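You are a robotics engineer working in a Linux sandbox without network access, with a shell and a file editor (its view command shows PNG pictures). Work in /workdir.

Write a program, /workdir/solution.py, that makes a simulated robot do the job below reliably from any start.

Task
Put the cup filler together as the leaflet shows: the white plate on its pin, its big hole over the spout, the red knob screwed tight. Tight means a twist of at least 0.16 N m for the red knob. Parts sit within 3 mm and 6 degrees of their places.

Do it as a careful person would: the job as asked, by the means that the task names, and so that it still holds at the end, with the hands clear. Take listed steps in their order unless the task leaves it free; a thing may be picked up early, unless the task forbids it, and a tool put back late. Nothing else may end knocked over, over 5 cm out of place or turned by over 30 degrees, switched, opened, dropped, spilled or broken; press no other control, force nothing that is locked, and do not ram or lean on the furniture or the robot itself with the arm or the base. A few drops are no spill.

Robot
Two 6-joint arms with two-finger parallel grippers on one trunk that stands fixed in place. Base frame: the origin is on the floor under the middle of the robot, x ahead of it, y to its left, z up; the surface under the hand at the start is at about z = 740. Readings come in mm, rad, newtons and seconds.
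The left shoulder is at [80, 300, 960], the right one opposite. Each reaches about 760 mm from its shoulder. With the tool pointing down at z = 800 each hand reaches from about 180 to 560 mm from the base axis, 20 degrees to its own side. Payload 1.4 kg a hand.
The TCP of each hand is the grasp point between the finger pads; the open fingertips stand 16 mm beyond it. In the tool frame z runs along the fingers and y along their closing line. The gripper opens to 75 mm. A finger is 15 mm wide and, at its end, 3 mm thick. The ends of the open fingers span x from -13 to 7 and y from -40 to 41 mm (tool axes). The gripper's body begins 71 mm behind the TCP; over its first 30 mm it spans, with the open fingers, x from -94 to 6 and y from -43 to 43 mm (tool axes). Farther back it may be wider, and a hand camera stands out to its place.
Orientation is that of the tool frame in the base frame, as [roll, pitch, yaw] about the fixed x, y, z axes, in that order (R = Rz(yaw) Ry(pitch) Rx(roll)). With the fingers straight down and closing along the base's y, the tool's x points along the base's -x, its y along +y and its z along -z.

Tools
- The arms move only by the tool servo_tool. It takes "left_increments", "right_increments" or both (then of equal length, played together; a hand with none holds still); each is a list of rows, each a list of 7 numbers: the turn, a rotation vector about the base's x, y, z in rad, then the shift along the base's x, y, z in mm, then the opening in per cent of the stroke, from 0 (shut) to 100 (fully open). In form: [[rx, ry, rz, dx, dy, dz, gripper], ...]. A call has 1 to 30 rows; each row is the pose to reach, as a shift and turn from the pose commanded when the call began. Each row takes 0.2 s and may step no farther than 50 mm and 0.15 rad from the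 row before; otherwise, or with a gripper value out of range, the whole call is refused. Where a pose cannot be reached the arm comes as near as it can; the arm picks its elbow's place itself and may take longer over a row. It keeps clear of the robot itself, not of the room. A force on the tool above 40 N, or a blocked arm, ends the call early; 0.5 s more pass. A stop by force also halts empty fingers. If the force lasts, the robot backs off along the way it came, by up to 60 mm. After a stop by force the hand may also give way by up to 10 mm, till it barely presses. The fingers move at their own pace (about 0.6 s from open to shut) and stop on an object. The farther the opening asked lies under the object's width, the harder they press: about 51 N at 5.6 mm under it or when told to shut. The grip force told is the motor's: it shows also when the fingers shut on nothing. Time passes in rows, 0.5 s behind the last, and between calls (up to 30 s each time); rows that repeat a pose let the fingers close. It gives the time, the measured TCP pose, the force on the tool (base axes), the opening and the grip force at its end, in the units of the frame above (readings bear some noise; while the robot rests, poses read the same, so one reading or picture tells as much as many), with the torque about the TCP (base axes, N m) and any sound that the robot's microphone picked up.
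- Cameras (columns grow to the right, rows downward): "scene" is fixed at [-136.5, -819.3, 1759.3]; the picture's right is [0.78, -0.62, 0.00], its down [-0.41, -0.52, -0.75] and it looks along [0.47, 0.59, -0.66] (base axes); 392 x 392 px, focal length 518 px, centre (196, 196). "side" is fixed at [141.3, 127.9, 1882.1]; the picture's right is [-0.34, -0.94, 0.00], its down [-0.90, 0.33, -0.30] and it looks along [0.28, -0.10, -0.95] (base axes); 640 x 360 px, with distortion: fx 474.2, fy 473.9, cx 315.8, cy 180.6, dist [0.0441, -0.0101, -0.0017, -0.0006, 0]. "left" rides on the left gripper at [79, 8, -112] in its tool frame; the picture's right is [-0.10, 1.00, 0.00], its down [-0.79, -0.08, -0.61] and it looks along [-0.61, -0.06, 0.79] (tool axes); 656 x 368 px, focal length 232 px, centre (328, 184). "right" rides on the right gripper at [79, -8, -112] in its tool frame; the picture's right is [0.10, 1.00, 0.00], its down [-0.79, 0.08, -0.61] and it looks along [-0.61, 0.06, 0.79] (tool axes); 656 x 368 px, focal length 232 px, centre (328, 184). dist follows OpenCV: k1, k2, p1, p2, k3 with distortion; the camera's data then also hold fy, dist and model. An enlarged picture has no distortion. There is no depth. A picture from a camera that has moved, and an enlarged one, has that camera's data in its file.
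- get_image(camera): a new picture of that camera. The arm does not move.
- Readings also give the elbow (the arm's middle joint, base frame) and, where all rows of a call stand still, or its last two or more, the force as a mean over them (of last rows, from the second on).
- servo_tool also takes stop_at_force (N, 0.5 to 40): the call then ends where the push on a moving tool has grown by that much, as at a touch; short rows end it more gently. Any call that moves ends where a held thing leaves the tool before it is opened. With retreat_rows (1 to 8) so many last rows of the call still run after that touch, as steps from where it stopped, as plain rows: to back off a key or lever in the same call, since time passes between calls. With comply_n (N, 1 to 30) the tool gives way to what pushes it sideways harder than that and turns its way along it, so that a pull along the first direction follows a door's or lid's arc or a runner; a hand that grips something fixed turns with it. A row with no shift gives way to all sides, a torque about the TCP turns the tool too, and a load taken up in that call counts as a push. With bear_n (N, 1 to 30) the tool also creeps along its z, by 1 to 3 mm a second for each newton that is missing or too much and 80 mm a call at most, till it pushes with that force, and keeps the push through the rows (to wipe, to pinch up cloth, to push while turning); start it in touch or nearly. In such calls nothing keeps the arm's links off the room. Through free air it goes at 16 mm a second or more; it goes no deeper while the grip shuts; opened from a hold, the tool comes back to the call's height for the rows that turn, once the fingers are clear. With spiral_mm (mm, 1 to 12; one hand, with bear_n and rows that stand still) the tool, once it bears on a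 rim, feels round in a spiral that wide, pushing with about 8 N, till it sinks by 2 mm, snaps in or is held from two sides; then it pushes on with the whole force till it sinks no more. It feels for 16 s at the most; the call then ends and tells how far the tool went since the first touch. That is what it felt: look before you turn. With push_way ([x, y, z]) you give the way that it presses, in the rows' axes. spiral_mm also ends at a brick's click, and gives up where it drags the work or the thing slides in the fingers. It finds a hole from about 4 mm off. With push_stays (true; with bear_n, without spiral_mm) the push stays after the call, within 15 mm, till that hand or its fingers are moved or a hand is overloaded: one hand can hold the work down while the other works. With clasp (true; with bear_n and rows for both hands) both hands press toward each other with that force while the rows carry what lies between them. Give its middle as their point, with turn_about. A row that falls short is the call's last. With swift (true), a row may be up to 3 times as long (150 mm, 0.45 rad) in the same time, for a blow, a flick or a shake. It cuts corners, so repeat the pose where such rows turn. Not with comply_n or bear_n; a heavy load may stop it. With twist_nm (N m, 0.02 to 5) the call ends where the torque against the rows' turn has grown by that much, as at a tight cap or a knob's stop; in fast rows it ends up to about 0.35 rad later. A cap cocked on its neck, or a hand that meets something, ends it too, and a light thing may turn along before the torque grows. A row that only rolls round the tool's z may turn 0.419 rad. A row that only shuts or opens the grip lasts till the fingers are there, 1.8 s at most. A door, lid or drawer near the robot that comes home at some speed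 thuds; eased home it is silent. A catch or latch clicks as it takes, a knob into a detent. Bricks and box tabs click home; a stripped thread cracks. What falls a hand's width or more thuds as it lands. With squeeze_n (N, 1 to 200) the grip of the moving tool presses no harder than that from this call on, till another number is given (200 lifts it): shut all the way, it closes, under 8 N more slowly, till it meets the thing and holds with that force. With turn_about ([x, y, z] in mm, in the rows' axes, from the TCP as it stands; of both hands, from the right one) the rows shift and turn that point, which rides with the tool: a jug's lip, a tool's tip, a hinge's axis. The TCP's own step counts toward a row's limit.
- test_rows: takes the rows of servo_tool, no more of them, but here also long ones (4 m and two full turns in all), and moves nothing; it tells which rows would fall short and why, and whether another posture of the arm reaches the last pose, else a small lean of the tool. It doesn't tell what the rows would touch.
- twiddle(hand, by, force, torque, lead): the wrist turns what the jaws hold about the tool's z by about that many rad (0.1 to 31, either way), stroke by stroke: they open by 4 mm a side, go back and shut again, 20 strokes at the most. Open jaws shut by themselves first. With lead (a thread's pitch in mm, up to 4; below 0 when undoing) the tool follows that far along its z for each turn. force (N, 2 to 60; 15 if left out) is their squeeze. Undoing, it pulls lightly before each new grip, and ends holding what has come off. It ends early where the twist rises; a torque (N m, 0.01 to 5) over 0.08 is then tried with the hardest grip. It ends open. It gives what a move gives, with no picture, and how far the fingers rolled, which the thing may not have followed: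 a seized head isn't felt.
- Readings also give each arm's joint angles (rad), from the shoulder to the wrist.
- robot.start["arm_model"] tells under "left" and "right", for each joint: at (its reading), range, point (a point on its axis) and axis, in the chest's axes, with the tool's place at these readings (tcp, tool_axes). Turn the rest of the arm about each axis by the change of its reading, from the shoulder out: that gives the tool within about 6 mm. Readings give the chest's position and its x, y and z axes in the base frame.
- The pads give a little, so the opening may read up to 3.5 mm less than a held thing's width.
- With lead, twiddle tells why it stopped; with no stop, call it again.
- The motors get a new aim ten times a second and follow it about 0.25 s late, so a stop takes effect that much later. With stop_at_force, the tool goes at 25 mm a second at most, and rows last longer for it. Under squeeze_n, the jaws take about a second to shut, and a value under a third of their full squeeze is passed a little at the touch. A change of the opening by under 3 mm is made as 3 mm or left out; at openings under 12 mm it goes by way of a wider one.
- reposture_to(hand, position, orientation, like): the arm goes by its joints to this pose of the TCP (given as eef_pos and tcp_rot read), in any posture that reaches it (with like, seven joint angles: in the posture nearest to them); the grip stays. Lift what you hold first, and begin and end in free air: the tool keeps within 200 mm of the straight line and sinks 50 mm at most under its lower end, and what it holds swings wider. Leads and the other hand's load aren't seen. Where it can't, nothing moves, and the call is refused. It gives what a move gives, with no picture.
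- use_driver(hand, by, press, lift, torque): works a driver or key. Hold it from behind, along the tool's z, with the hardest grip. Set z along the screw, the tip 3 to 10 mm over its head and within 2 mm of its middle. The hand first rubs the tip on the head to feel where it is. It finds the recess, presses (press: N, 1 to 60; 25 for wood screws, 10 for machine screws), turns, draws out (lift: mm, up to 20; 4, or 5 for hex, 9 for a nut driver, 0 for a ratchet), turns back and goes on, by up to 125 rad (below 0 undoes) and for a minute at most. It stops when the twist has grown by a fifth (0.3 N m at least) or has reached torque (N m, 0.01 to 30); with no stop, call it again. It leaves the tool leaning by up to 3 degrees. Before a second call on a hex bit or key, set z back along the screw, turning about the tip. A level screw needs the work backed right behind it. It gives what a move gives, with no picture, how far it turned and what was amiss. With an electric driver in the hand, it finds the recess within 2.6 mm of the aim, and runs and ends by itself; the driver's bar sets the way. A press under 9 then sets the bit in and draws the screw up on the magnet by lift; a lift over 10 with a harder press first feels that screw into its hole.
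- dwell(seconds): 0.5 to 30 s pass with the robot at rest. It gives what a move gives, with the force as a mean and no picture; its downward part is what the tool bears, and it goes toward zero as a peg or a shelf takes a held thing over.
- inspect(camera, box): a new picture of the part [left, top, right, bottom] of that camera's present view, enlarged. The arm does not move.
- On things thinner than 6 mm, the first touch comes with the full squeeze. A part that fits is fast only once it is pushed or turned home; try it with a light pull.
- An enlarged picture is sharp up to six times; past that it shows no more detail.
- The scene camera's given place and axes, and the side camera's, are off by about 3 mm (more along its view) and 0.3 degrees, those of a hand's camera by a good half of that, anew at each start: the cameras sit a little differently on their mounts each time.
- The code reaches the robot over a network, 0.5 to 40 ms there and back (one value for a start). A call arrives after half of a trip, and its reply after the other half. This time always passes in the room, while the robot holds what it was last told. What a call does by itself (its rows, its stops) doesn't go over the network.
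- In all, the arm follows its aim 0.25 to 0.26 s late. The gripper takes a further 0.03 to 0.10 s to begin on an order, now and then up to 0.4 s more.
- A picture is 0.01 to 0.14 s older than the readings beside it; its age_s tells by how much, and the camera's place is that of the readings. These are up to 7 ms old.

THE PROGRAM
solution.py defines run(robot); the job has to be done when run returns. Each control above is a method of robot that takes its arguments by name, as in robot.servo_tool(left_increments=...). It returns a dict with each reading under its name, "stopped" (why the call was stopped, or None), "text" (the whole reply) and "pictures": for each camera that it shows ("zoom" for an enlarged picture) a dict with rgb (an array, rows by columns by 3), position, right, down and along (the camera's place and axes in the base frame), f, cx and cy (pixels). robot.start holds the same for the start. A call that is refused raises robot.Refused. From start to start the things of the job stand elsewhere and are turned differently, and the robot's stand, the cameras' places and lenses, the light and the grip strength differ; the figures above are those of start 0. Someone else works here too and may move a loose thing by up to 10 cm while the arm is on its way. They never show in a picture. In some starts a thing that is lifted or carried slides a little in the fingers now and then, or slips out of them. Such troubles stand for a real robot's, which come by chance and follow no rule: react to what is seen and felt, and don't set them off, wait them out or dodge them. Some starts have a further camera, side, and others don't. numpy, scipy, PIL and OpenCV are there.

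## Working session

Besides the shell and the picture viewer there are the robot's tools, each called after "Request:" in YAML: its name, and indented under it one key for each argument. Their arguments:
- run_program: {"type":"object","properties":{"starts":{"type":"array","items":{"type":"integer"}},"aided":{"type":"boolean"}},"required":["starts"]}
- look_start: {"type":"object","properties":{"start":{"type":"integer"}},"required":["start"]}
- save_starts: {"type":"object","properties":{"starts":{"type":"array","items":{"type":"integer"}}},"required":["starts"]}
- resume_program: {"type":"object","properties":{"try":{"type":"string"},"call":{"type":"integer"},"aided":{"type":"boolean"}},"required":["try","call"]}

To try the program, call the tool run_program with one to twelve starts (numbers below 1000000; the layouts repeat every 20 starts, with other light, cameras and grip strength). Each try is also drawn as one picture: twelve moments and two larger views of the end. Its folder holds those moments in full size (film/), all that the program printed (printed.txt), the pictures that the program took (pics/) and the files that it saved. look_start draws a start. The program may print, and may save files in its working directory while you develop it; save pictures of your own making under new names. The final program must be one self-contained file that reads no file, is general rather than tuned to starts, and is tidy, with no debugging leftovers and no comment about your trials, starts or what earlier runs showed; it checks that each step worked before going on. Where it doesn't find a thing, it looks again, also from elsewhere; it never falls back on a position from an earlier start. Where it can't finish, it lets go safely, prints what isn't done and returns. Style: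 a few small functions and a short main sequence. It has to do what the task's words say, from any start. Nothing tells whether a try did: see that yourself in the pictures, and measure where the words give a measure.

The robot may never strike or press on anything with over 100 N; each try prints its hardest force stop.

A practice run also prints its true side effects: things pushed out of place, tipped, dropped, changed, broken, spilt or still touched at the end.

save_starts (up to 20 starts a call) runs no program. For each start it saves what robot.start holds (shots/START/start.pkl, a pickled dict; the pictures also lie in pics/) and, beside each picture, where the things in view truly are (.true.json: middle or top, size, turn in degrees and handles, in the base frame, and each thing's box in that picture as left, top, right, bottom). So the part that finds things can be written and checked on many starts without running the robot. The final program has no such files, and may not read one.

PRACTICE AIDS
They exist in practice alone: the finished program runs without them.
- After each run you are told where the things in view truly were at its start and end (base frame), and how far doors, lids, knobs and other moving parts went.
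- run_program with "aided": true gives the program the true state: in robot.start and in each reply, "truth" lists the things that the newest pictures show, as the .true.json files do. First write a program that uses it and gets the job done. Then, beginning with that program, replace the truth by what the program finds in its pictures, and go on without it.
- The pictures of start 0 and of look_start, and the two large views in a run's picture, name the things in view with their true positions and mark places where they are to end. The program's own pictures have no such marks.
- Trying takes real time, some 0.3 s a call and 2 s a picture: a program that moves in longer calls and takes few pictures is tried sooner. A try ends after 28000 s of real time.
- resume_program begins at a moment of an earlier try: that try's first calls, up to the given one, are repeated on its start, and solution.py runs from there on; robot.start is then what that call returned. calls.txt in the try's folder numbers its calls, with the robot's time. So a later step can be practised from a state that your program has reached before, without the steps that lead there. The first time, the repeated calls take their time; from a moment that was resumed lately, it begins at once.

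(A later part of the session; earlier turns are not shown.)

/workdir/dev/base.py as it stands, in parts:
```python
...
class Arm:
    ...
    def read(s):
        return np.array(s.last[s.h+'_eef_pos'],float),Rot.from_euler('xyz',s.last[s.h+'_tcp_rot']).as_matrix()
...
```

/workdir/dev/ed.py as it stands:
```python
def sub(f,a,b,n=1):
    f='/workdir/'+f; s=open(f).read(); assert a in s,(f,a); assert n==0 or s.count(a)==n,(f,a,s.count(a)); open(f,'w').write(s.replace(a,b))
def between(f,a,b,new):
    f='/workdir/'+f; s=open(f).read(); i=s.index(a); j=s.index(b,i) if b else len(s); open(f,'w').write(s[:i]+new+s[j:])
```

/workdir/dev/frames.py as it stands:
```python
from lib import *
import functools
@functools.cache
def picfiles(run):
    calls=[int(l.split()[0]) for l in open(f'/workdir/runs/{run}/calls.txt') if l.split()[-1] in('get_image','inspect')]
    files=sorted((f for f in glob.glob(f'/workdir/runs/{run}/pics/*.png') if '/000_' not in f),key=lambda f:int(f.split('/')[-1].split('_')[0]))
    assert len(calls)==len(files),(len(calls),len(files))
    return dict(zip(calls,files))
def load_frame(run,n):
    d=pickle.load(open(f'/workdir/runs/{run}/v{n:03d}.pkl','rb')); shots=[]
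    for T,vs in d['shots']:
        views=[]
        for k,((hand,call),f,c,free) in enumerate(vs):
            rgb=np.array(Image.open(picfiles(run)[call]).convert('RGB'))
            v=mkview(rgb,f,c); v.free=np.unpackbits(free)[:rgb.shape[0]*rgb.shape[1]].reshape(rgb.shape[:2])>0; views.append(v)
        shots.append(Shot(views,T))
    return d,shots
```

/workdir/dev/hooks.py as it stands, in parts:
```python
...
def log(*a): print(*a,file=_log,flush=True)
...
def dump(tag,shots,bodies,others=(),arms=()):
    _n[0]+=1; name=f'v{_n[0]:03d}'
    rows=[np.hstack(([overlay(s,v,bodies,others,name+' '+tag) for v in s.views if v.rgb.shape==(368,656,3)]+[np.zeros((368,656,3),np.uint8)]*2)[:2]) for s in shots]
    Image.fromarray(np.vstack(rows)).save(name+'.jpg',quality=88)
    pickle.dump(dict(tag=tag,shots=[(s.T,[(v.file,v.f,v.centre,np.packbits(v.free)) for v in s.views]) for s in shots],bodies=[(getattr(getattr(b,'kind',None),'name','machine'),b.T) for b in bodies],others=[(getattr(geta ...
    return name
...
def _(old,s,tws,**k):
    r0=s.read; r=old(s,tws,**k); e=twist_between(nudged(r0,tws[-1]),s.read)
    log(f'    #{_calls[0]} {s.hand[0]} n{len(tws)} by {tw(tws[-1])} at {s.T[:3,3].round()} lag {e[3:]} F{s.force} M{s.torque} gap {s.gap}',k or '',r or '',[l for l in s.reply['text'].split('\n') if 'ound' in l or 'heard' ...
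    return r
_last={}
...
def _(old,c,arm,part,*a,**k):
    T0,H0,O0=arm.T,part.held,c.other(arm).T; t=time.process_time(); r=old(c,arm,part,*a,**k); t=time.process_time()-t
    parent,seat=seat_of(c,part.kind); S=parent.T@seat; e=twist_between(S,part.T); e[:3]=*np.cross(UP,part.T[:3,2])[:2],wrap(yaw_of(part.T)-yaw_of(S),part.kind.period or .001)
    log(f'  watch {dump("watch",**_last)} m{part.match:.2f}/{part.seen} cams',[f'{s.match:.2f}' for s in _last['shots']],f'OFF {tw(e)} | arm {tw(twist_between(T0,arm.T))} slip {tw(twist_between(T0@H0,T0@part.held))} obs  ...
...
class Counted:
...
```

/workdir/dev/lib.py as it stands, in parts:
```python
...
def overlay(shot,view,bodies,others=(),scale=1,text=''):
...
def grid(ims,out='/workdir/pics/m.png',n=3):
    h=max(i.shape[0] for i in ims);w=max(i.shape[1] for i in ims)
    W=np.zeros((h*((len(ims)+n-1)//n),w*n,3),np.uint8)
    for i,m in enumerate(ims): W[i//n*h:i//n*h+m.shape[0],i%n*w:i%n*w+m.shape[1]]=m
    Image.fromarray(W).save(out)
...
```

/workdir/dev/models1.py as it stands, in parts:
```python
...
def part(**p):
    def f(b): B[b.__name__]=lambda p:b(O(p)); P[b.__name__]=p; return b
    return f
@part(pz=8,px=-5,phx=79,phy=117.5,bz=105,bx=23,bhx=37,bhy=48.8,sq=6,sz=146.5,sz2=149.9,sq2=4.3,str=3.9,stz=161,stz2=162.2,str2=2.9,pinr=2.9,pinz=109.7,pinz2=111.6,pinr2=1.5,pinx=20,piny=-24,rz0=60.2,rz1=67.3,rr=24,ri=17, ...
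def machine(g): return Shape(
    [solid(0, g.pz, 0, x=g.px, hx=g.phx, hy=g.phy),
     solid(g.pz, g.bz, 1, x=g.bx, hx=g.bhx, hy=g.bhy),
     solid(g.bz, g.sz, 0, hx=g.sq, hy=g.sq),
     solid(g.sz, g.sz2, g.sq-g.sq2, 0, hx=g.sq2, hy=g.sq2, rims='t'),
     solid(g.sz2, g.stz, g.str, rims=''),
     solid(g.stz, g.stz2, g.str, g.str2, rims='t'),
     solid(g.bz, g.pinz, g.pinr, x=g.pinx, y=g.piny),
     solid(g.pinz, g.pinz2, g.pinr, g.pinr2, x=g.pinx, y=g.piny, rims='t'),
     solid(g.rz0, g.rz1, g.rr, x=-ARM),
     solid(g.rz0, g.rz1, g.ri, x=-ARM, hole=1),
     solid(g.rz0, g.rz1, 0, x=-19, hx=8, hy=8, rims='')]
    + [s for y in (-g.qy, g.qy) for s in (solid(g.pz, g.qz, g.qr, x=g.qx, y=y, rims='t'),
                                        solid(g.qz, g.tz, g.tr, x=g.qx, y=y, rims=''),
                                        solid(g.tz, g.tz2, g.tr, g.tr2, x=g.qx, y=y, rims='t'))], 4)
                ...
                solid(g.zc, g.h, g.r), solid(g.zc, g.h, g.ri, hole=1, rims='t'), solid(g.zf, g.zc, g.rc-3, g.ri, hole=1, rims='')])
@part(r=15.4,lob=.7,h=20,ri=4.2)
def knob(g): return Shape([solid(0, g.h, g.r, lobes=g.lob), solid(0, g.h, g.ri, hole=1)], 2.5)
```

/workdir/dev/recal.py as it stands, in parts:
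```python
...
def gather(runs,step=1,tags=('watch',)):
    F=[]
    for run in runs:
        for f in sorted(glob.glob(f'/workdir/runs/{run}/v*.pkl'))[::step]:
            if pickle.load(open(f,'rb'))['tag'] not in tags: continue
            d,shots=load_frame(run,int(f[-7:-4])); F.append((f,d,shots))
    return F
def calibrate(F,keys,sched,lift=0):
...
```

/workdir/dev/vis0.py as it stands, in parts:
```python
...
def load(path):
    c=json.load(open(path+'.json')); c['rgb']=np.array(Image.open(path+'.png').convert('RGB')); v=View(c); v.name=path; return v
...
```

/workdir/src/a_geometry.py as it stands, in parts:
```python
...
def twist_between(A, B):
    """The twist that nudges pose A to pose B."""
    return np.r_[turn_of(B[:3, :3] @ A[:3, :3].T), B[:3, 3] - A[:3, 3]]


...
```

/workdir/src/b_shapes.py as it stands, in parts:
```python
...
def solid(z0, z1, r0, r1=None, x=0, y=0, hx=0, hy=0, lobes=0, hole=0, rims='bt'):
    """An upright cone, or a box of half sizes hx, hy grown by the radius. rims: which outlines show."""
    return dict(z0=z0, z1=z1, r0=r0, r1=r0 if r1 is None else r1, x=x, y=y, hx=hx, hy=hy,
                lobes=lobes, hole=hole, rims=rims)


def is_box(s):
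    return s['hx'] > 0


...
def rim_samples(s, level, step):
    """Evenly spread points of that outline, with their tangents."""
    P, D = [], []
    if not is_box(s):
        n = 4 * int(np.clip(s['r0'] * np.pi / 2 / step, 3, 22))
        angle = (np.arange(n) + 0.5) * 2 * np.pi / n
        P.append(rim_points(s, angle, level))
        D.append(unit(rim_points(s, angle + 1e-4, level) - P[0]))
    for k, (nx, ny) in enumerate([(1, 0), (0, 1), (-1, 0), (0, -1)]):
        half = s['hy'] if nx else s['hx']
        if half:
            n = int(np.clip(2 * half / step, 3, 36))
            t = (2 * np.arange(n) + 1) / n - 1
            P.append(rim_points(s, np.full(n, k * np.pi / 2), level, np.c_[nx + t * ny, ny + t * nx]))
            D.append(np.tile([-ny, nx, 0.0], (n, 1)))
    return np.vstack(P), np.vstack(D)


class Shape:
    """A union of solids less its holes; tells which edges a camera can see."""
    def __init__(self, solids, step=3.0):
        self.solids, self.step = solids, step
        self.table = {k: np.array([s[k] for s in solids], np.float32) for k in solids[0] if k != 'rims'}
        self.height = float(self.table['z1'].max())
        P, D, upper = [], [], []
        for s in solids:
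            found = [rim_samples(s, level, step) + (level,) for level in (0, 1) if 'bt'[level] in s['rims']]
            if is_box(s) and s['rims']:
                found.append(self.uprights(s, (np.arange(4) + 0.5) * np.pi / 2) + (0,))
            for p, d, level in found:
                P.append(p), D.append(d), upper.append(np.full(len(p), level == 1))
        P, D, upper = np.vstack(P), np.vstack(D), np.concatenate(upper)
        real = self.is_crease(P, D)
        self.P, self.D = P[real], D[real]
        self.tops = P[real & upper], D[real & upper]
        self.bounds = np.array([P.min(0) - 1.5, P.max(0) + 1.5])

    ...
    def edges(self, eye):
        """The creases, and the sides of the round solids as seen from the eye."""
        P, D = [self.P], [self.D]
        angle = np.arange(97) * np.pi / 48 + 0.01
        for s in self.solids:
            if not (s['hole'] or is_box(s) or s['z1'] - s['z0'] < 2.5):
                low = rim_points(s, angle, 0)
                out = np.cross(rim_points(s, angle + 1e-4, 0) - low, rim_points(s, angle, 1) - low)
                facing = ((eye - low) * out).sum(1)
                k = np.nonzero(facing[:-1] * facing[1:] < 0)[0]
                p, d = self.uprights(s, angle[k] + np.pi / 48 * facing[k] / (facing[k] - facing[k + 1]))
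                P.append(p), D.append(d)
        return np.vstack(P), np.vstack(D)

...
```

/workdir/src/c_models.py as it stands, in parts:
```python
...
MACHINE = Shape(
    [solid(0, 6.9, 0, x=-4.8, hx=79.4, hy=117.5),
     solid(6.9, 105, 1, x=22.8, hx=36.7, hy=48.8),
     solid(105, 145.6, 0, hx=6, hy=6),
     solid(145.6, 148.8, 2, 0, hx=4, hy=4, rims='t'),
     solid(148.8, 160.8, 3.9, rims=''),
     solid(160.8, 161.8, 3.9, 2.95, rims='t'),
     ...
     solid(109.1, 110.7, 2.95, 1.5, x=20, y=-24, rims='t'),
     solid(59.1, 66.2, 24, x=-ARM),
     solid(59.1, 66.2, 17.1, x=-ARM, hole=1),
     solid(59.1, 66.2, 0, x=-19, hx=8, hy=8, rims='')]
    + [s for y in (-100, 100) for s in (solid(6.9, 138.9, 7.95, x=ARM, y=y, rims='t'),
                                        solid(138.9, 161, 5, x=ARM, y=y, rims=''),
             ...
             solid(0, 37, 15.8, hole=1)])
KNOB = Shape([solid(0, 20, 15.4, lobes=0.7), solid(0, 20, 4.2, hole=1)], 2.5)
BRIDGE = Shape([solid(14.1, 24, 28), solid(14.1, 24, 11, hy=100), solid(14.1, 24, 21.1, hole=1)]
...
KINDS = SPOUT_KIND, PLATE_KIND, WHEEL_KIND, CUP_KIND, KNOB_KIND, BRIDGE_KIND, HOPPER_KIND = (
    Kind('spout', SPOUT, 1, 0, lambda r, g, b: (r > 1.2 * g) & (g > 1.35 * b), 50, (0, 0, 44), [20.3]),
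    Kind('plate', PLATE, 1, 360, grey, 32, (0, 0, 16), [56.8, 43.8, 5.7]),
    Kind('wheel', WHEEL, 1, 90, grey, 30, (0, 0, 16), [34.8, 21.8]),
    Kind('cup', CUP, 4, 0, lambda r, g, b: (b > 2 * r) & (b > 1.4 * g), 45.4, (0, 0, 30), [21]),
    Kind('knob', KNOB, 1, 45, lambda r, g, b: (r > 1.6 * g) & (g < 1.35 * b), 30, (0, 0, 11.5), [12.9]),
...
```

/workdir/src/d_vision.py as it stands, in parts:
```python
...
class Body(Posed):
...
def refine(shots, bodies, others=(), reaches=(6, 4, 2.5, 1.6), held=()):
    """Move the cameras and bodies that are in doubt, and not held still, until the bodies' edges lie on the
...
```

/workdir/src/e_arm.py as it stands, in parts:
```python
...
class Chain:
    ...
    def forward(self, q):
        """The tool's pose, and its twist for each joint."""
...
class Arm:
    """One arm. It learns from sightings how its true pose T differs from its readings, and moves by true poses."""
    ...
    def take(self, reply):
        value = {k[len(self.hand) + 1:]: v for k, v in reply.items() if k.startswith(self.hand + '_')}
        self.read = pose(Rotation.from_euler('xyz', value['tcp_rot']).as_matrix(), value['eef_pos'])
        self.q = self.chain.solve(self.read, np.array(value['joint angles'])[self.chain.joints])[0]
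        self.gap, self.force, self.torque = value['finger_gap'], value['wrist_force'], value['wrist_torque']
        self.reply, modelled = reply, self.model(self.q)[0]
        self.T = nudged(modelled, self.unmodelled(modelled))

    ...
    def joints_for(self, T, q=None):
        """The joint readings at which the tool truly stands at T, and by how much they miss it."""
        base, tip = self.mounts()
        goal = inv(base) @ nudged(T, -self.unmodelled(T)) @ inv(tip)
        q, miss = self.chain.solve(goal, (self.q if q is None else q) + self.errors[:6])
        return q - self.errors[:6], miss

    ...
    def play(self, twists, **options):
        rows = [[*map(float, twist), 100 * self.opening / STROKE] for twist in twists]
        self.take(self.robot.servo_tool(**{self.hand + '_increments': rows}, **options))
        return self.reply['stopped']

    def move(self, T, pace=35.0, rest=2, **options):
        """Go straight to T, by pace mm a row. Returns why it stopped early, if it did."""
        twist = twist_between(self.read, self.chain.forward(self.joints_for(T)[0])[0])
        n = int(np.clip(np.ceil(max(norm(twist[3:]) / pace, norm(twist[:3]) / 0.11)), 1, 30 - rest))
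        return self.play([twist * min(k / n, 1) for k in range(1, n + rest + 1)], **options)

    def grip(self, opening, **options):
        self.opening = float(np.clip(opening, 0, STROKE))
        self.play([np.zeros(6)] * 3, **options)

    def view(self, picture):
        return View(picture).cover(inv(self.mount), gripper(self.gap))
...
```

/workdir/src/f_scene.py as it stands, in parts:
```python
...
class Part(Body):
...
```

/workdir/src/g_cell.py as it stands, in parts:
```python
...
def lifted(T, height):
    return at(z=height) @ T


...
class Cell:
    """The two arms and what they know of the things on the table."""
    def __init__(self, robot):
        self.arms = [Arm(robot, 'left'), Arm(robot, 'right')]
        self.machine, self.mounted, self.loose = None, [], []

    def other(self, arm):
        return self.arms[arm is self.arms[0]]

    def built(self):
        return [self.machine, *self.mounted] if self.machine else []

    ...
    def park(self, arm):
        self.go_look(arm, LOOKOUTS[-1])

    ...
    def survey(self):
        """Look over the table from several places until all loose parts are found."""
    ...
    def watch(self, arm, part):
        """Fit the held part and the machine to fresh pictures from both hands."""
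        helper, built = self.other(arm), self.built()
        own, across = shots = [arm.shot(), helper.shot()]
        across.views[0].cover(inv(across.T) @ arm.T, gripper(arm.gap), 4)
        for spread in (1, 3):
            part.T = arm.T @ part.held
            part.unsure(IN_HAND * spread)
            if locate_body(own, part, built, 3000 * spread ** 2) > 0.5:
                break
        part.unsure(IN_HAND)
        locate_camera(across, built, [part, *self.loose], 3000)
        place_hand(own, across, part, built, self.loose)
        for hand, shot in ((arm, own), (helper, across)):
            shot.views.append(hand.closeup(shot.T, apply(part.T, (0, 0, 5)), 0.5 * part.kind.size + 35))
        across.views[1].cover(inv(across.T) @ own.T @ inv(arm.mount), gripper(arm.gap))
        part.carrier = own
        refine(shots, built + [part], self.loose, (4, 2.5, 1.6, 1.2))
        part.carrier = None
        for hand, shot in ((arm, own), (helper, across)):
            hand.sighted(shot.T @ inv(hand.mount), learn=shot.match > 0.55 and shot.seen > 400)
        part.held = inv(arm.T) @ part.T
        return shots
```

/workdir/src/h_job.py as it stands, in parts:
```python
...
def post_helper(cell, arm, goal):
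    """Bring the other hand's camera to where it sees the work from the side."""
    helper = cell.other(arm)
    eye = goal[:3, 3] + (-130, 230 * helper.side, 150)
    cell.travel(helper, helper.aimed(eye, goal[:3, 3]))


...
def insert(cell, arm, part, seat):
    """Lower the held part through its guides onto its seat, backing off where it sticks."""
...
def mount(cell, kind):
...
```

Request:
resume_program:
  try: "010_start0"
  call: 68

```text
start 0: the program ran to its end; ended at 87 s after 4 calls; force stops 0; side effects: filler knob is still touched; picture: runs/011_start0/film.png
truly, at the start (base frame, mm): orange spout middle [453.0, 249.0, 768.0], turned -100.0 degrees; white slide plate middle [600.0, 279.0, 751.0], turned -81.0 degrees; cup wheel middle [559.0, -193.0, 751.0], turned -91.0 degrees; blue dosing cup middle [426.0, -93.0, 758.0], turned -121.0 degrees; blue dosing cup middle [433.0, -192.0, 758.0], turned -78.0 degrees; blue dosing cup middle [413.0, -316.0, 758.0], turned -74.0 degrees; blue dosing cup middle [503.0, -333.0, 758.0], turned -113.0 degrees; black bridge middle [549.0, 451.0, 752.0], turned 18.0 degrees; steel hopper middle [614.0, -349.0, 786.0], turned -81.0 degrees; red knob middle [353.0, 178.0, 750.0], turned -96.0 degrees; blue clamp frame middle [555.0, -540.0, 758.0], turned -90.0 degrees; thumb nut middle [455.0, -580.0, 746.0], turned -90.0 degrees; frame rest middle [555.0, -540.0, 748.0], turned -90.0 degrees
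truly, at the end (base frame, mm): orange spout middle [453.0, 249.0, 768.0], turned -100.0 degrees; white slide plate middle [600.0, 279.0, 751.0], turned -81.0 degrees; cup wheel middle [559.0, -193.0, 751.0], turned -91.0 degrees; blue dosing cup middle [426.0, -93.0, 758.0], turned -121.0 degrees; blue dosing cup middle [433.0, -192.0, 758.0], turned -78.0 degrees; blue dosing cup middle [413.0, -316.0, 758.0], turned -74.0 degrees; blue dosing cup middle [503.0, -333.0, 758.0], turned -113.0 degrees; black bridge middle [549.0, 451.0, 752.0], turned 18.0 degrees; steel hopper middle [614.0, -349.0, 786.0], turned -81.0 degrees; red knob middle [528.0, 39.0, 918.0], turned -50.0 degrees; cup filler leaflet middle [830.0, 141.0, 873.0], turned -86.0 degrees
['time: 84.2', 'left hand out of reach, approached as far as the arm can: row 1 (row 1: the arm would meet the other arm; short by 4.0 mm and 0.035 rad)', "left joints allow a turn about the tool's z of: [0.0, -0.873]"] None [523.7, 35.0, 939.4] [448.0, -54.3, 1053.0]
['left hand would fall short: row 1, 2, 3 (row 1: the arm would meet the other arm; short by 9.0 mm and 0.0 rad; no clear posture reaches the last pose from here; it does with the tool turned by [-0.175, -0.105, -0.157] rad about the base axes)'] None None None
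['time: 84.9', 'left hand out of reach, approached as far as the arm can: row 1 (row 1: the arm would meet the other arm; short by 10.0 mm and 0.0 rad)', "left joints allow a turn about the tool's z of: [0.0, -0.873]"] None [523.7, 35.0, 939.4] [448.0, -54.3, 1053.0]
['time: 86.1', "right joints allow a turn about the tool's z of: [2.443, -1.571]"] None [523.8, 34.9, 939.4] [438.3, -83.2, 1051.2]
['time: 87.2', "left joints allow a turn about the tool's z of: [0.524, -0.873]"] None [520.6, 29.9, 933.3] [438.3, -83.2, 1051.2]
```

View /workdir/pics/m.png

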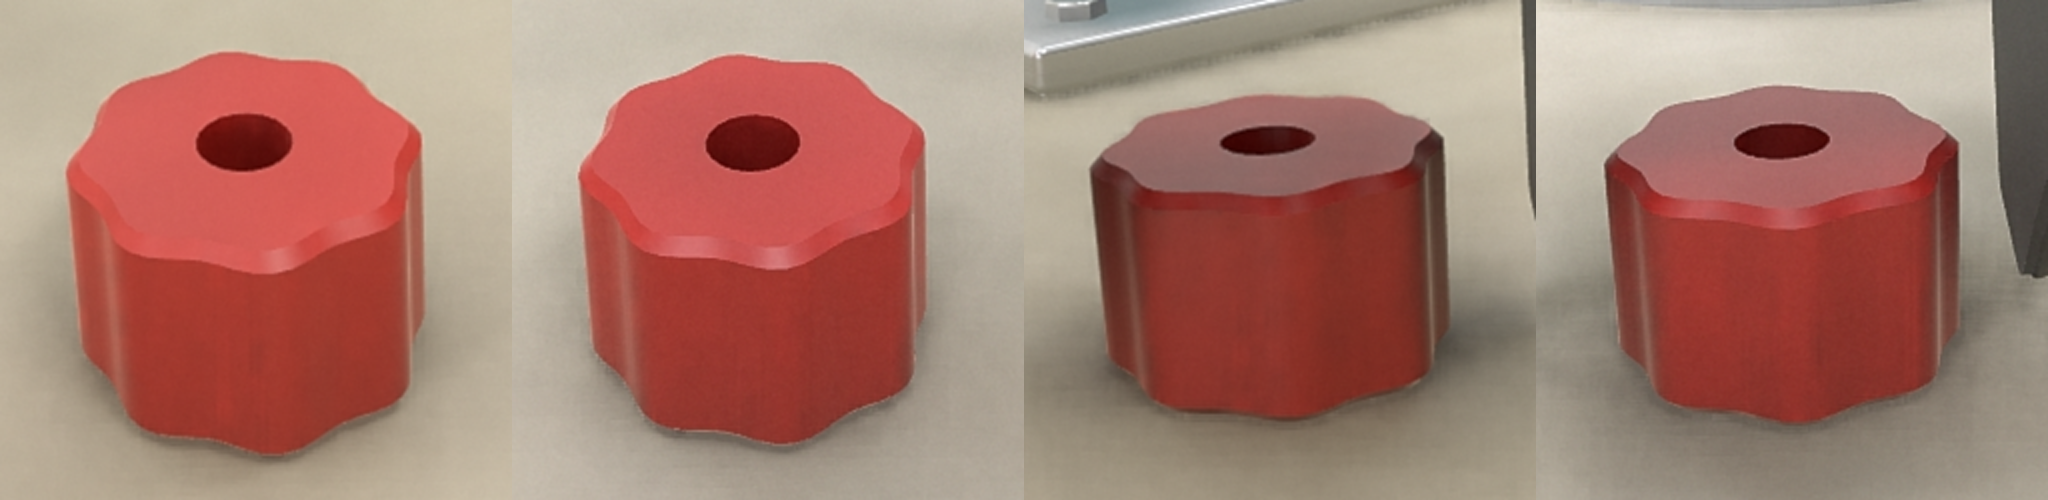

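View /workdir/runs/010_start2/v010.jpg

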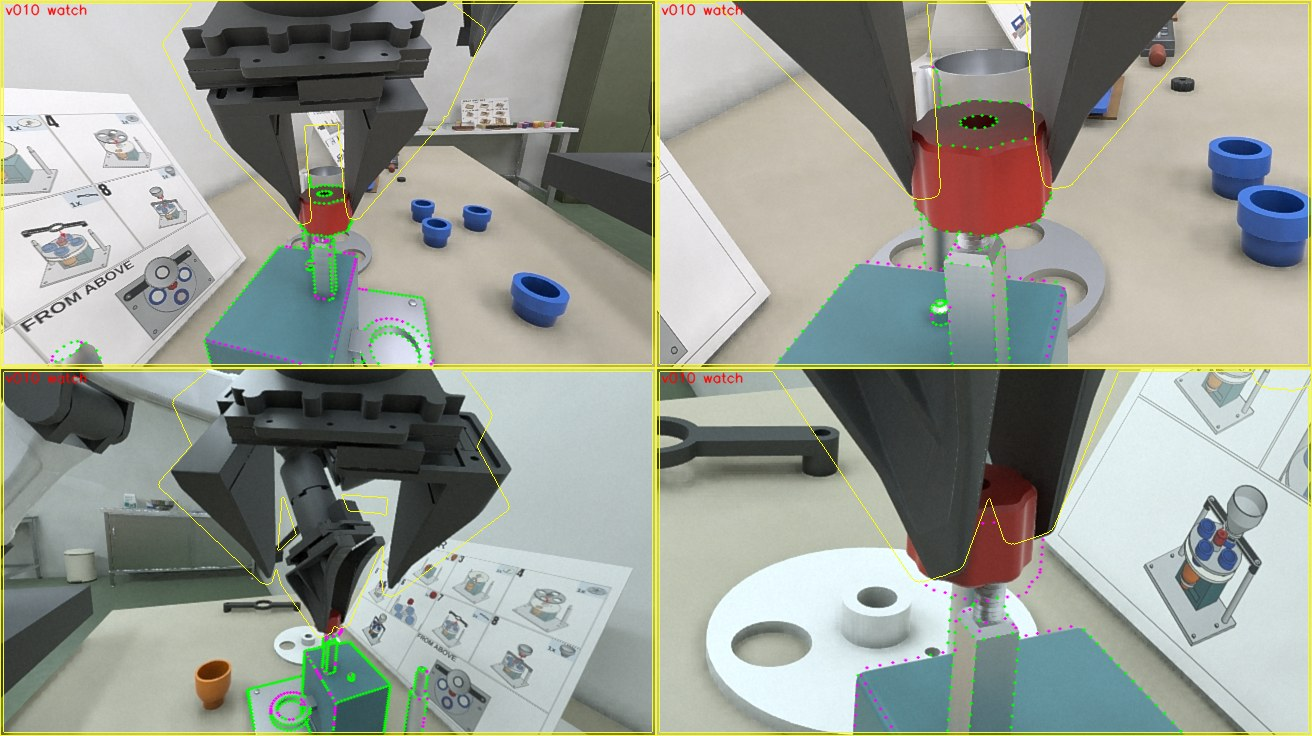

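```bash
cd /workdir; ls pics | head -40; sed -n 76,90p runs/010_start2/calls.txt
```

```text
all_scene.png
all_side.png
leaf.png
m.png
76 86.2 s inspect
77 86.2 s inspect
78 87.9 s servo_tool
79 88.0 s get_image
80 88.0 s get_image
81 88.3 s inspect
82 88.3 s inspect
83 92.0 s servo_tool
84 92.0 s get_image
85 92.1 s get_image
86 92.3 s inspect
87 92.4 s inspect
88 93.8 s servo_tool
89 97.4 s servo_tool
90 97.4 s get_image
```

```bash
cd /workdir; cat > /tmp/e.py <<'E'
import sys; sys.path.insert(0,'/workdir/dev')
from ed import *
sub('dev/models1.py',"solid(g.pz, g.bz, 1, x=g.bx, hx=g.bhx, hy=g.bhy),","solid(g.pz, g.bz1, g.br, x=g.bx, hx=g.bhx-g.br, hy=g.bhy-g.br,rims=''),solid(g.bz1-.01,g.bz2,g.br,g.br-g.bi, x=g.bx, hx=g.bhx-g.br, hy=g.bhy-g.br,rims='t'),")
sub('dev/models1.py',"pz=8,px=-5,phx=79,phy=117.5,bz=105,bx=23,bhx=37,bhy=48.8,sq=6,sz=146.5,sz2=149.9,sq2=4.3,str=3.9,stz=161,stz2=162.2,str2=2.9,pinr=2.9,pinz=109.7,pinz2=111.6,pinr2=1.5,pinx=20,piny=-24,rz0=60.2,rz1=67.3,rr=24,ri=17,qr=7.95,qz=139.4,tr=4.9,tz=161.6,tz2=165.5,tr2=2.9","pz=6.9,px=-4.8,phx=79.4,phy=117.5,bz=105,bz1=102,bz2=104.2,br=3,bi=.8,bx=23,bhx=38,bhy=50,sq=6,sz=145.6,sz2=148.8,sq2=4,str=3.9,stz=160.8,stz2=161.8,str2=2.95,pinr=2.9,pinz=109.1,pinz2=110.7,pinr2=1.5,pinx=20,piny=-24,rz0=59.1,rz1=66.2,rr=24,ri=17.1,qr=7.95,qz=138.9,tr=5,tz=161,tz2=164.9,tr2=3")
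sub('dev/models1.py',"solid(g.bz, g.sz, 0, hx=g.sq, hy=g.sq),","solid(g.bz, g.sz, 0, hx=g.sq, hy=g.sq),solid(g.bz-2,g.bz,0,x=23,hx=33,hy=45,rims=''),")
between('dev/models1.py',"@part(r=15.4,lob",None,'''@part(r=15.4,lob=.7,h=20,ri=4.2,c=18.8,rc=14.4)
def knob(g): return Shape([solid(0, g.c, g.r, lobes=g.lob), solid(g.c,g.h,g.r,g.rc,lobes=g.lob,rims='t'),solid(0, g.h, g.ri, hole=1)], 2.5)
''')
sub('src/b_shapes.py',"if is_box(s) and s['rims']:","if is_box(s) and s['z1'] - s['z0'] > 2.5:")
E
python3 /tmp/e.py; cd dev; cat > recal2.py <<'E'
from recal import *
old=pickle.load(open('P1.pkl','rb'))
for n in('spout','plate','wheel','cup','bridge'): P[n].update(old[n])
F=[f for f in gather(['009_start2','009_start3'],1) if len(f[1]['bodies'])<=3][::2]
for f,d,sh in F:
    for s in sh: s.T=at(z=2.3)@s.T
    d['bodies']=[(n,T if n=='machine' else at(z=2.3)@T) for n,T in d['bodies']]
F+=[f for f in gather(['010_start0','010_start2']) if 4<int(f[0][-7:-4])<10]
keys=[('machine',k) for k in P['machine'] if k not in('qy','bz','bz1','br','bi','pinx','piny','qx')]+[('knob',k) for k in P['knob'] if k!='h']
frames=calibrate(F,keys,(3,3,2.5,2,2,1.6,1.6,1.3),0)
ims=[overlay(s,s.views[k],b)[::-1,::-1] for f,sh,b in (frames[1],frames[8],frames[-1]) for k,s in ((0,sh[0]),(1,sh[0]),(1,sh[1]))]
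grid(ims,n=3)
E
time python3 recal2.py
```

```text
3 {'machine': 0.732, 'spout': 0.756, 'plate': 0.883, 'knob': 0.755}
3 {'machine': 0.742, 'spout': 0.755, 'plate': 0.883, 'knob': 0.769}
2.5 {'machine': 0.745, 'spout': 0.756, 'plate': 0.883, 'knob': 0.772}
2 {'machine': 0.751, 'spout': 0.758, 'plate': 0.884, 'knob': 0.774}
2 {'machine': 0.754, 'spout': 0.759, 'plate': 0.884, 'knob': 0.774}
1.6 {'machine': 0.755, 'spout': 0.757, 'plate': 0.884, 'knob': 0.773}
1.6 {'machine': 0.755, 'spout': 0.758, 'plate': 0.884, 'knob': 0.774}
1.3 {'machine': 0.755, 'spout': 0.758, 'plate': 0.884, 'knob': 0.773}
machine pz=6.40 px=-4.45 phx=79.61 phy=117.70 bz2=103.55 bx=24.22 bhx=37.88 bhy=50.22 sq=6.04 sz=145.35 sz2=148.69 sq2=4.48 str=3.85 stz=160.80~0.4 stz2=161.72 str2=2.92 pinr=2.92 pinz=108.89 pinz2=110.58 pinr2=1.58 rz0=58.86 rz1=65.94 rr=23.97 ri=17.07 qr=7.93 qz=138.91 tr=4.95 tz=161.23~0.2 tz2=164.88 tr2=2.91
knob r=15.28 lob=0.60 ri=4.19 c=18.56 rc=14.57
real	0m39.311s
user	0m52.064s
sys	0m1.395s
```

View /workdir/pics/m.png

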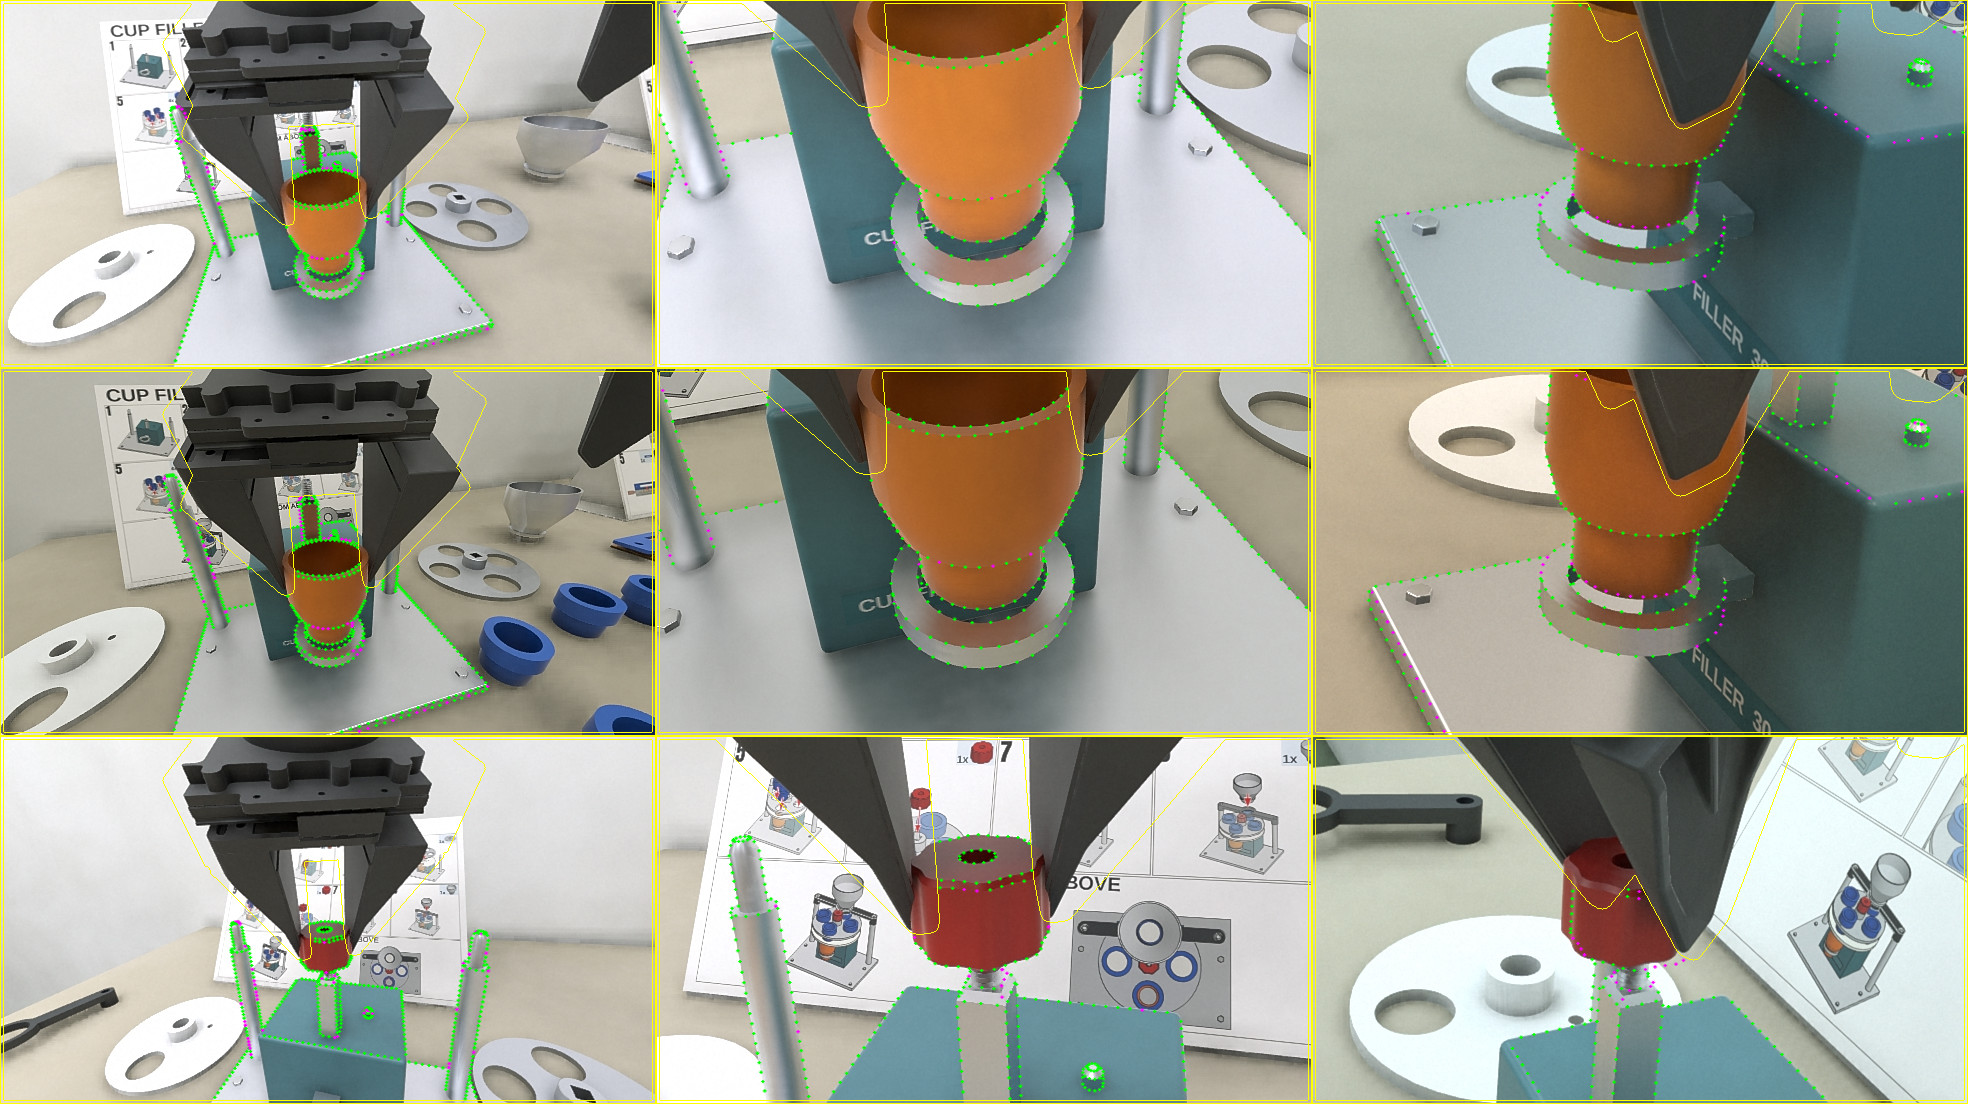

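```bash
cd /workdir; cat > /tmp/e.py <<'E'
import sys; sys.path.insert(0,'/workdir/dev')
from ed import *
sub('src/b_shapes.py',"if is_box(s) and s['z1'] - s['z0'] > 2.5:","if has_corners(s) and s['rims']:")
sub('src/b_shapes.py',"if not (s['hole'] or is_box(s) or s['z1'] - s['z0'] < 2.5):","if not (s['hole'] or has_corners(s) or s['z1'] - s['z0'] < 2.5):")
sub('src/b_shapes.py',"""def is_box(s):
    return s['hx'] > 0""","""def has_corners(s):
    return s['hx'] > 0 and s['r1'] == 0""")
sub('src/b_shapes.py',"    if not is_box(s):\n","    if not s['hx']:\n")
sub('dev/models1.py',"hy=g.bhy-g.br,rims=''),","hy=g.bhy-g.br,rims='b'),")
sub('dev/models1.py',"bz2=104.2,br=3,bi=.8,bx=23,bhx=38,bhy=50","bz2=103.6,br=3,bi=.8,bx=24.2,bhx=37.9,bhy=50.2")
sub('dev/models1.py',"r=15.4,lob=.7,h=20,ri=4.2,c=18.8,rc=14.4","r=15.1,lob=.8,h=19.8,ri=4.15,c=18.6,rc=14.2")
sub('dev/recal2.py',"for k in P['knob'] if k!='h']","for k in P['knob']]")
sub('dev/recal2.py',"(3,3,2.5,2,2,1.6,1.6,1.3)","(8,8,6,6,5,4,3,3,2.5,2,2,1.6,1.6,1.3)")
E
python3 /tmp/e.py; cd dev; time python3 recal2.py | tail -3
```

```text
1.3 {'machine': 0.77, 'spout': 0.758, 'plate': 0.883, 'knob': 0.837}
machine pz=6.48 px=-4.62 phx=79.53 phy=117.65 bz2=103.70 bx=22.83 bhx=38.92 bhy=49.77 sq=6.04 sz=145.38 sz2=147.79 sq2=4.85 str=3.84 stz=160.80~0.4 stz2=161.74 str2=2.92 pinr=2.96 pinz=108.97 pinz2=108.98 pinr2=2.95 rz0=58.89 rz1=65.97 rr=23.97 ri=17.07 qr=7.94 qz=138.87 tr=4.95 tz=161.17~0.2 tz2=164.84 tr2=2.91
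knob r=15.05 lob=0.63 h=19.35 ri=4.05 c=18.08 rc=14.10
real	1m1.755s
user	1m32.885s
sys	0m0.795s
```

View /workdir/pics/m.png

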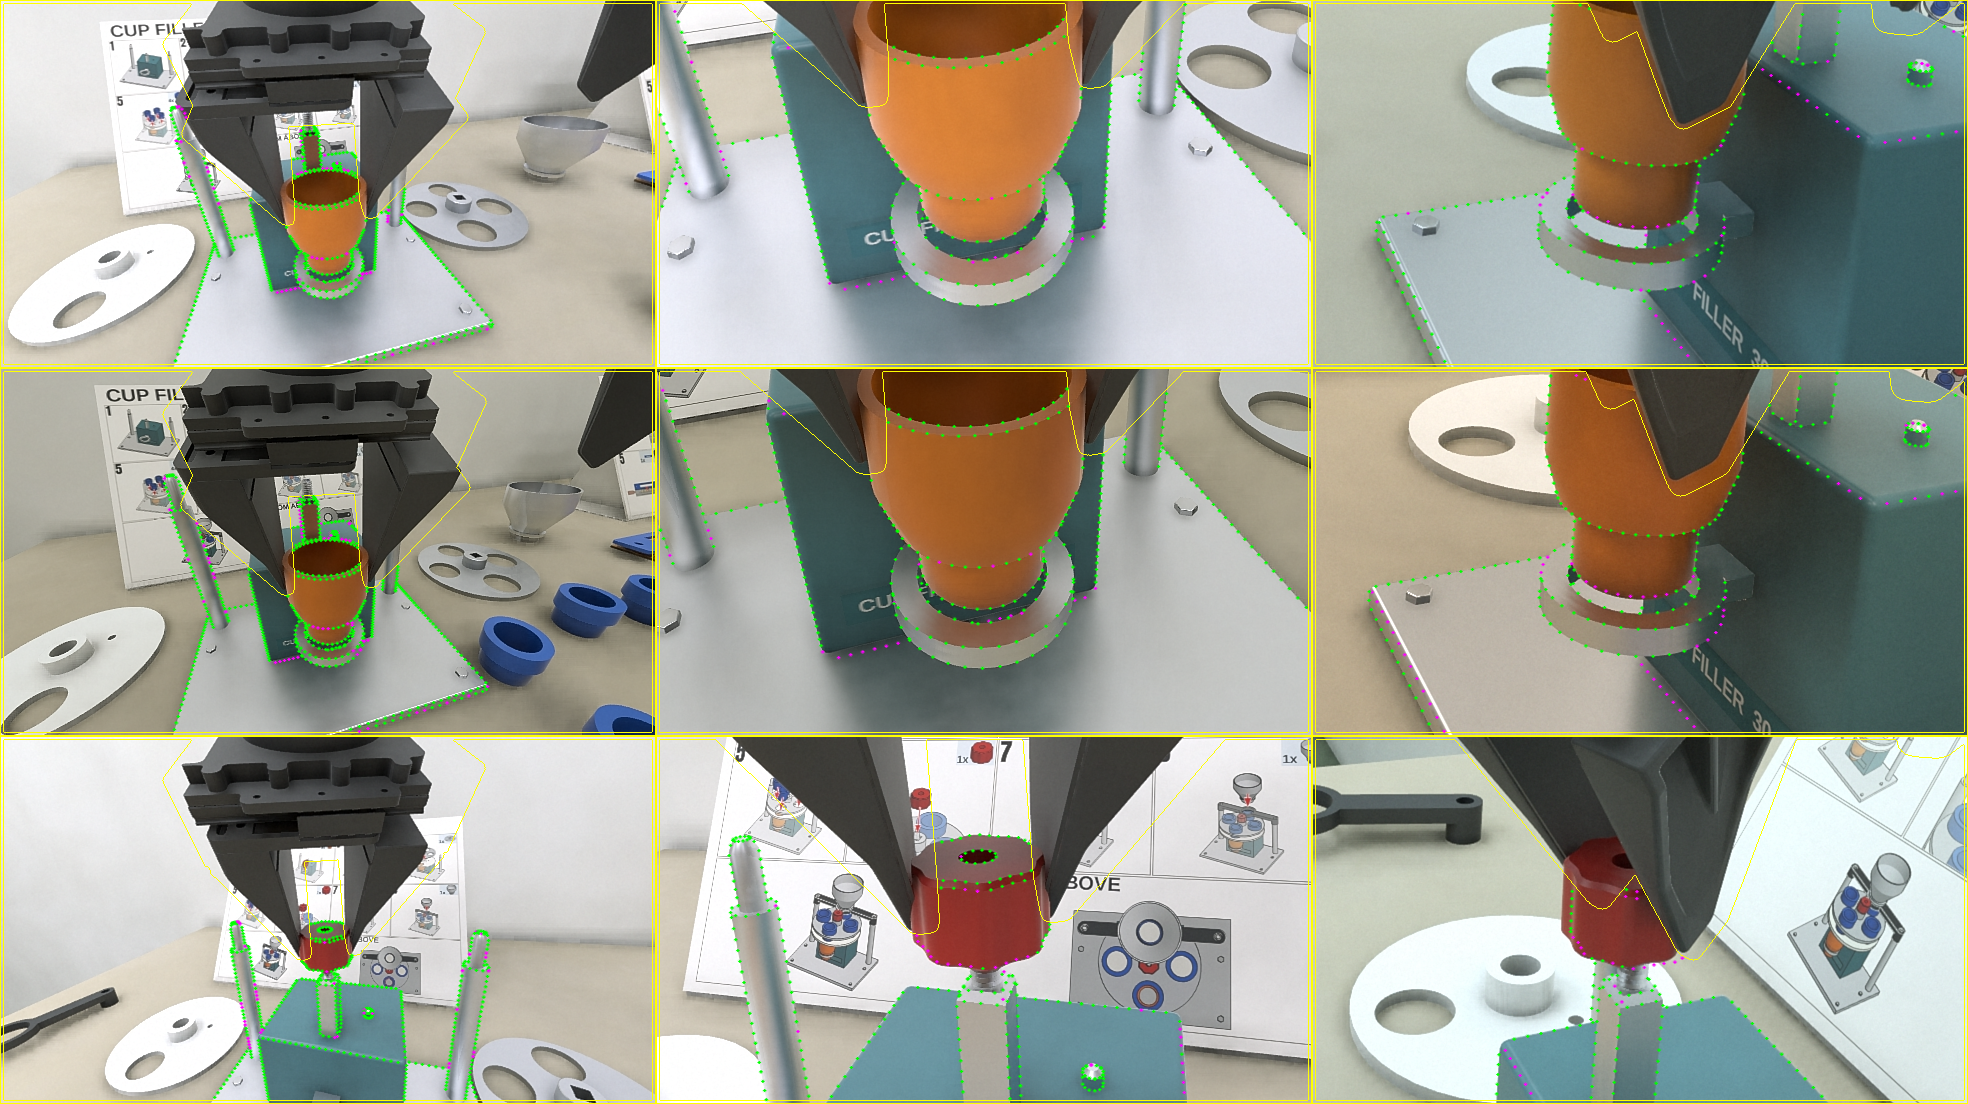

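```bash
cd /workdir; cat > /tmp/e.py <<'E'
import sys; sys.path.insert(0,'/workdir/dev')
from ed import *
between('src/c_models.py','    [solid(0, 6.9, 0','     solid(148.8, 160.8','''    [solid(0, 6.5, 0, x=-4.6, hx=79.5, hy=117.6),
     solid(6.5, 102, 3, x=22.8, hx=35.8, hy=46.9, rims=''),
     solid(102, 103.7, 3, 2.2, x=22.8, hx=35.8, hy=46.9, rims='t'),
     solid(102, 105, 0, x=22.8, hx=34, hy=45, rims=''),
     solid(105, 145.4, 0, hx=6, hy=6),
     solid(145.4, 148.8, 1.6, 0, hx=4.4, hy=4.4, rims='t'),
''')
sub('src/c_models.py','solid(6.9, 138.9','solid(6.5, 138.9')
sub('src/c_models.py','59.1, 66.2','59, 66',0)
sub('src/h_job.py','45.9','45.7')
sub('src/c_models.py',"KNOB = Shape([solid(0, 20, 15.4, lobes=0.7), solid(0, 20, 4.2, hole=1)], 2.5)","KNOB = Shape([solid(0, 18.6, 15.35, lobes=0.65), solid(18.6, 19.9, 15.35, 14.4, lobes=0.65, rims='t'),\n              solid(0, 19.9, 4.15, hole=1)], 2.5)")
sub('src/g_cell.py','refine(shots, built + [part], self.loose, (4, 2.5, 1.6, 1.2))','refine(shots, built + [part], self.loose, (7, 4, 2.5, 1.6, 1.2))')
sub('src/h_job.py','(-130, 230 * helper.side, 150)','(-120, 265 * helper.side, 150)')
between('src/e_arm.py','    def move(','    def grip(','''    def move(self, T, pace=35.0, rest=2, **options):
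        """Go straight to T, by pace mm a row; the other arm makes way if need be."""
        for _ in range(3):
            twist = twist_between(self.read, self.chain.forward(self.joints_for(T)[0])[0])
            n = int(np.clip(np.ceil(max(norm(twist[3:]) / pace, norm(twist[:3]) / 0.11)), 1, 30 - rest))
            self.play([twist * min(k / n, 1) for k in range(1, n + rest + 1)], **options)
            if 'other arm' not in self.reply['text']:
                break
            self.mate.play([np.array([0, 0, 0, -10, -20 * self.side, 5]) * k for k in (1, 2, 2, 2)])

''')
sub('src/g_cell.py','''        self.arms = [Arm(robot, 'left'), Arm(robot, 'right')]
''','''        left, right = self.arms = Arm(robot, 'left'), Arm(robot, 'right')
        left.mate, right.mate = right, left
''')
between('src/g_cell.py','    def other(','    def built','')
sub('src/g_cell.py','self.other(arm)','arm.mate',0); sub('src/h_job.py','cell.other(arm)','arm.mate',0); sub('dev/hooks.py','c.other(arm)','arm.mate',0)
sub('dev/hooks.py',"[l for l in s.reply['text'].split('\\n') if 'ound' in l or 'heard' in l or 'felt' in l] or '')","[l for l in s.reply['text'].split('\\n') if not l.startswith(('left_','right_','chest','time','left joints','right joints'))] or '')")
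open('/workdir/dev/hooks.py','a').write('''
def snap(cell,tag):
    A=[{k:v for k,v in a.__dict__.items() if k in('errors','spread','sightings','leftover','opening')} for a in cell.arms]
    P=lambda L:[(p.kind.name,p.T,p.anchor,p.doubt,p.held) for p in L]
    pickle.dump(dict(arms=A,mounts=[a.mount for a in cell.arms],model=cell.arms[0].robot.start['arm_model'],machine=cell.machine.T,mounted=P(cell.mounted),loose=P(cell.loose),call=_calls[0]),open(f'snap_{tag}.pkl','wb'))
    log('SNAP',tag,_calls[0])
def restore(robot,blob):
    import base64; d=pickle.loads(base64.b64decode(blob)); r=Counted(robot); r.start=dict(robot.start,arm_model=d['model'])
    r.start['pictures']={h:robot.get_image(camera=h)['pictures'][h] for h in('left','right')}; _calls[0]=2
    cell=Cell(r)
    for a,s,m in zip(cell.arms,d['arms'],d['mounts']): a.__dict__.update(s); a.mount=m; a.take(r.start)
    cell.machine=Body(MACHINE,d['machine'])
    for L,ps in((cell.mounted,d['mounted']),(cell.loose,d['loose'])):
        for n,T,an,do,he in ps:
            p=Part(next(k for k in KINDS if k.name==n),T); p.anchor,p.doubt,p.held=an,do,he; L.append(p)
    return cell
''')
E
python3 /tmp/e.py; cat > dev/x2.py <<'E'
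def run(robot):
    cell=Cell(Counted(robot))
    try:
        cell.survey()
        for i,kind in enumerate(KINDS[:4]+(CUP_KIND,)*3+KINDS[5:]):
            snap(cell,i)
            for k in range(3):
                try: mount(cell,kind); break
                except Trouble as e:
                    log('TROUBLE',e); print(e)
                    for a in cell.arms:
                        if a.opening==0: a.grip(a.gap+20); a.move(lifted(a.T,50))
                    cell.survey()
        for a in cell.arms: cell.park(a)
    except Exception: log(traceback.format_exc()); print(traceback.format_exc()[-300:])
E
python3 build.py dev/hooks.py dev/x2.py; python3 -c "import ast;ast.parse(open('solution.py').read())"
```

```text
(no output)
```

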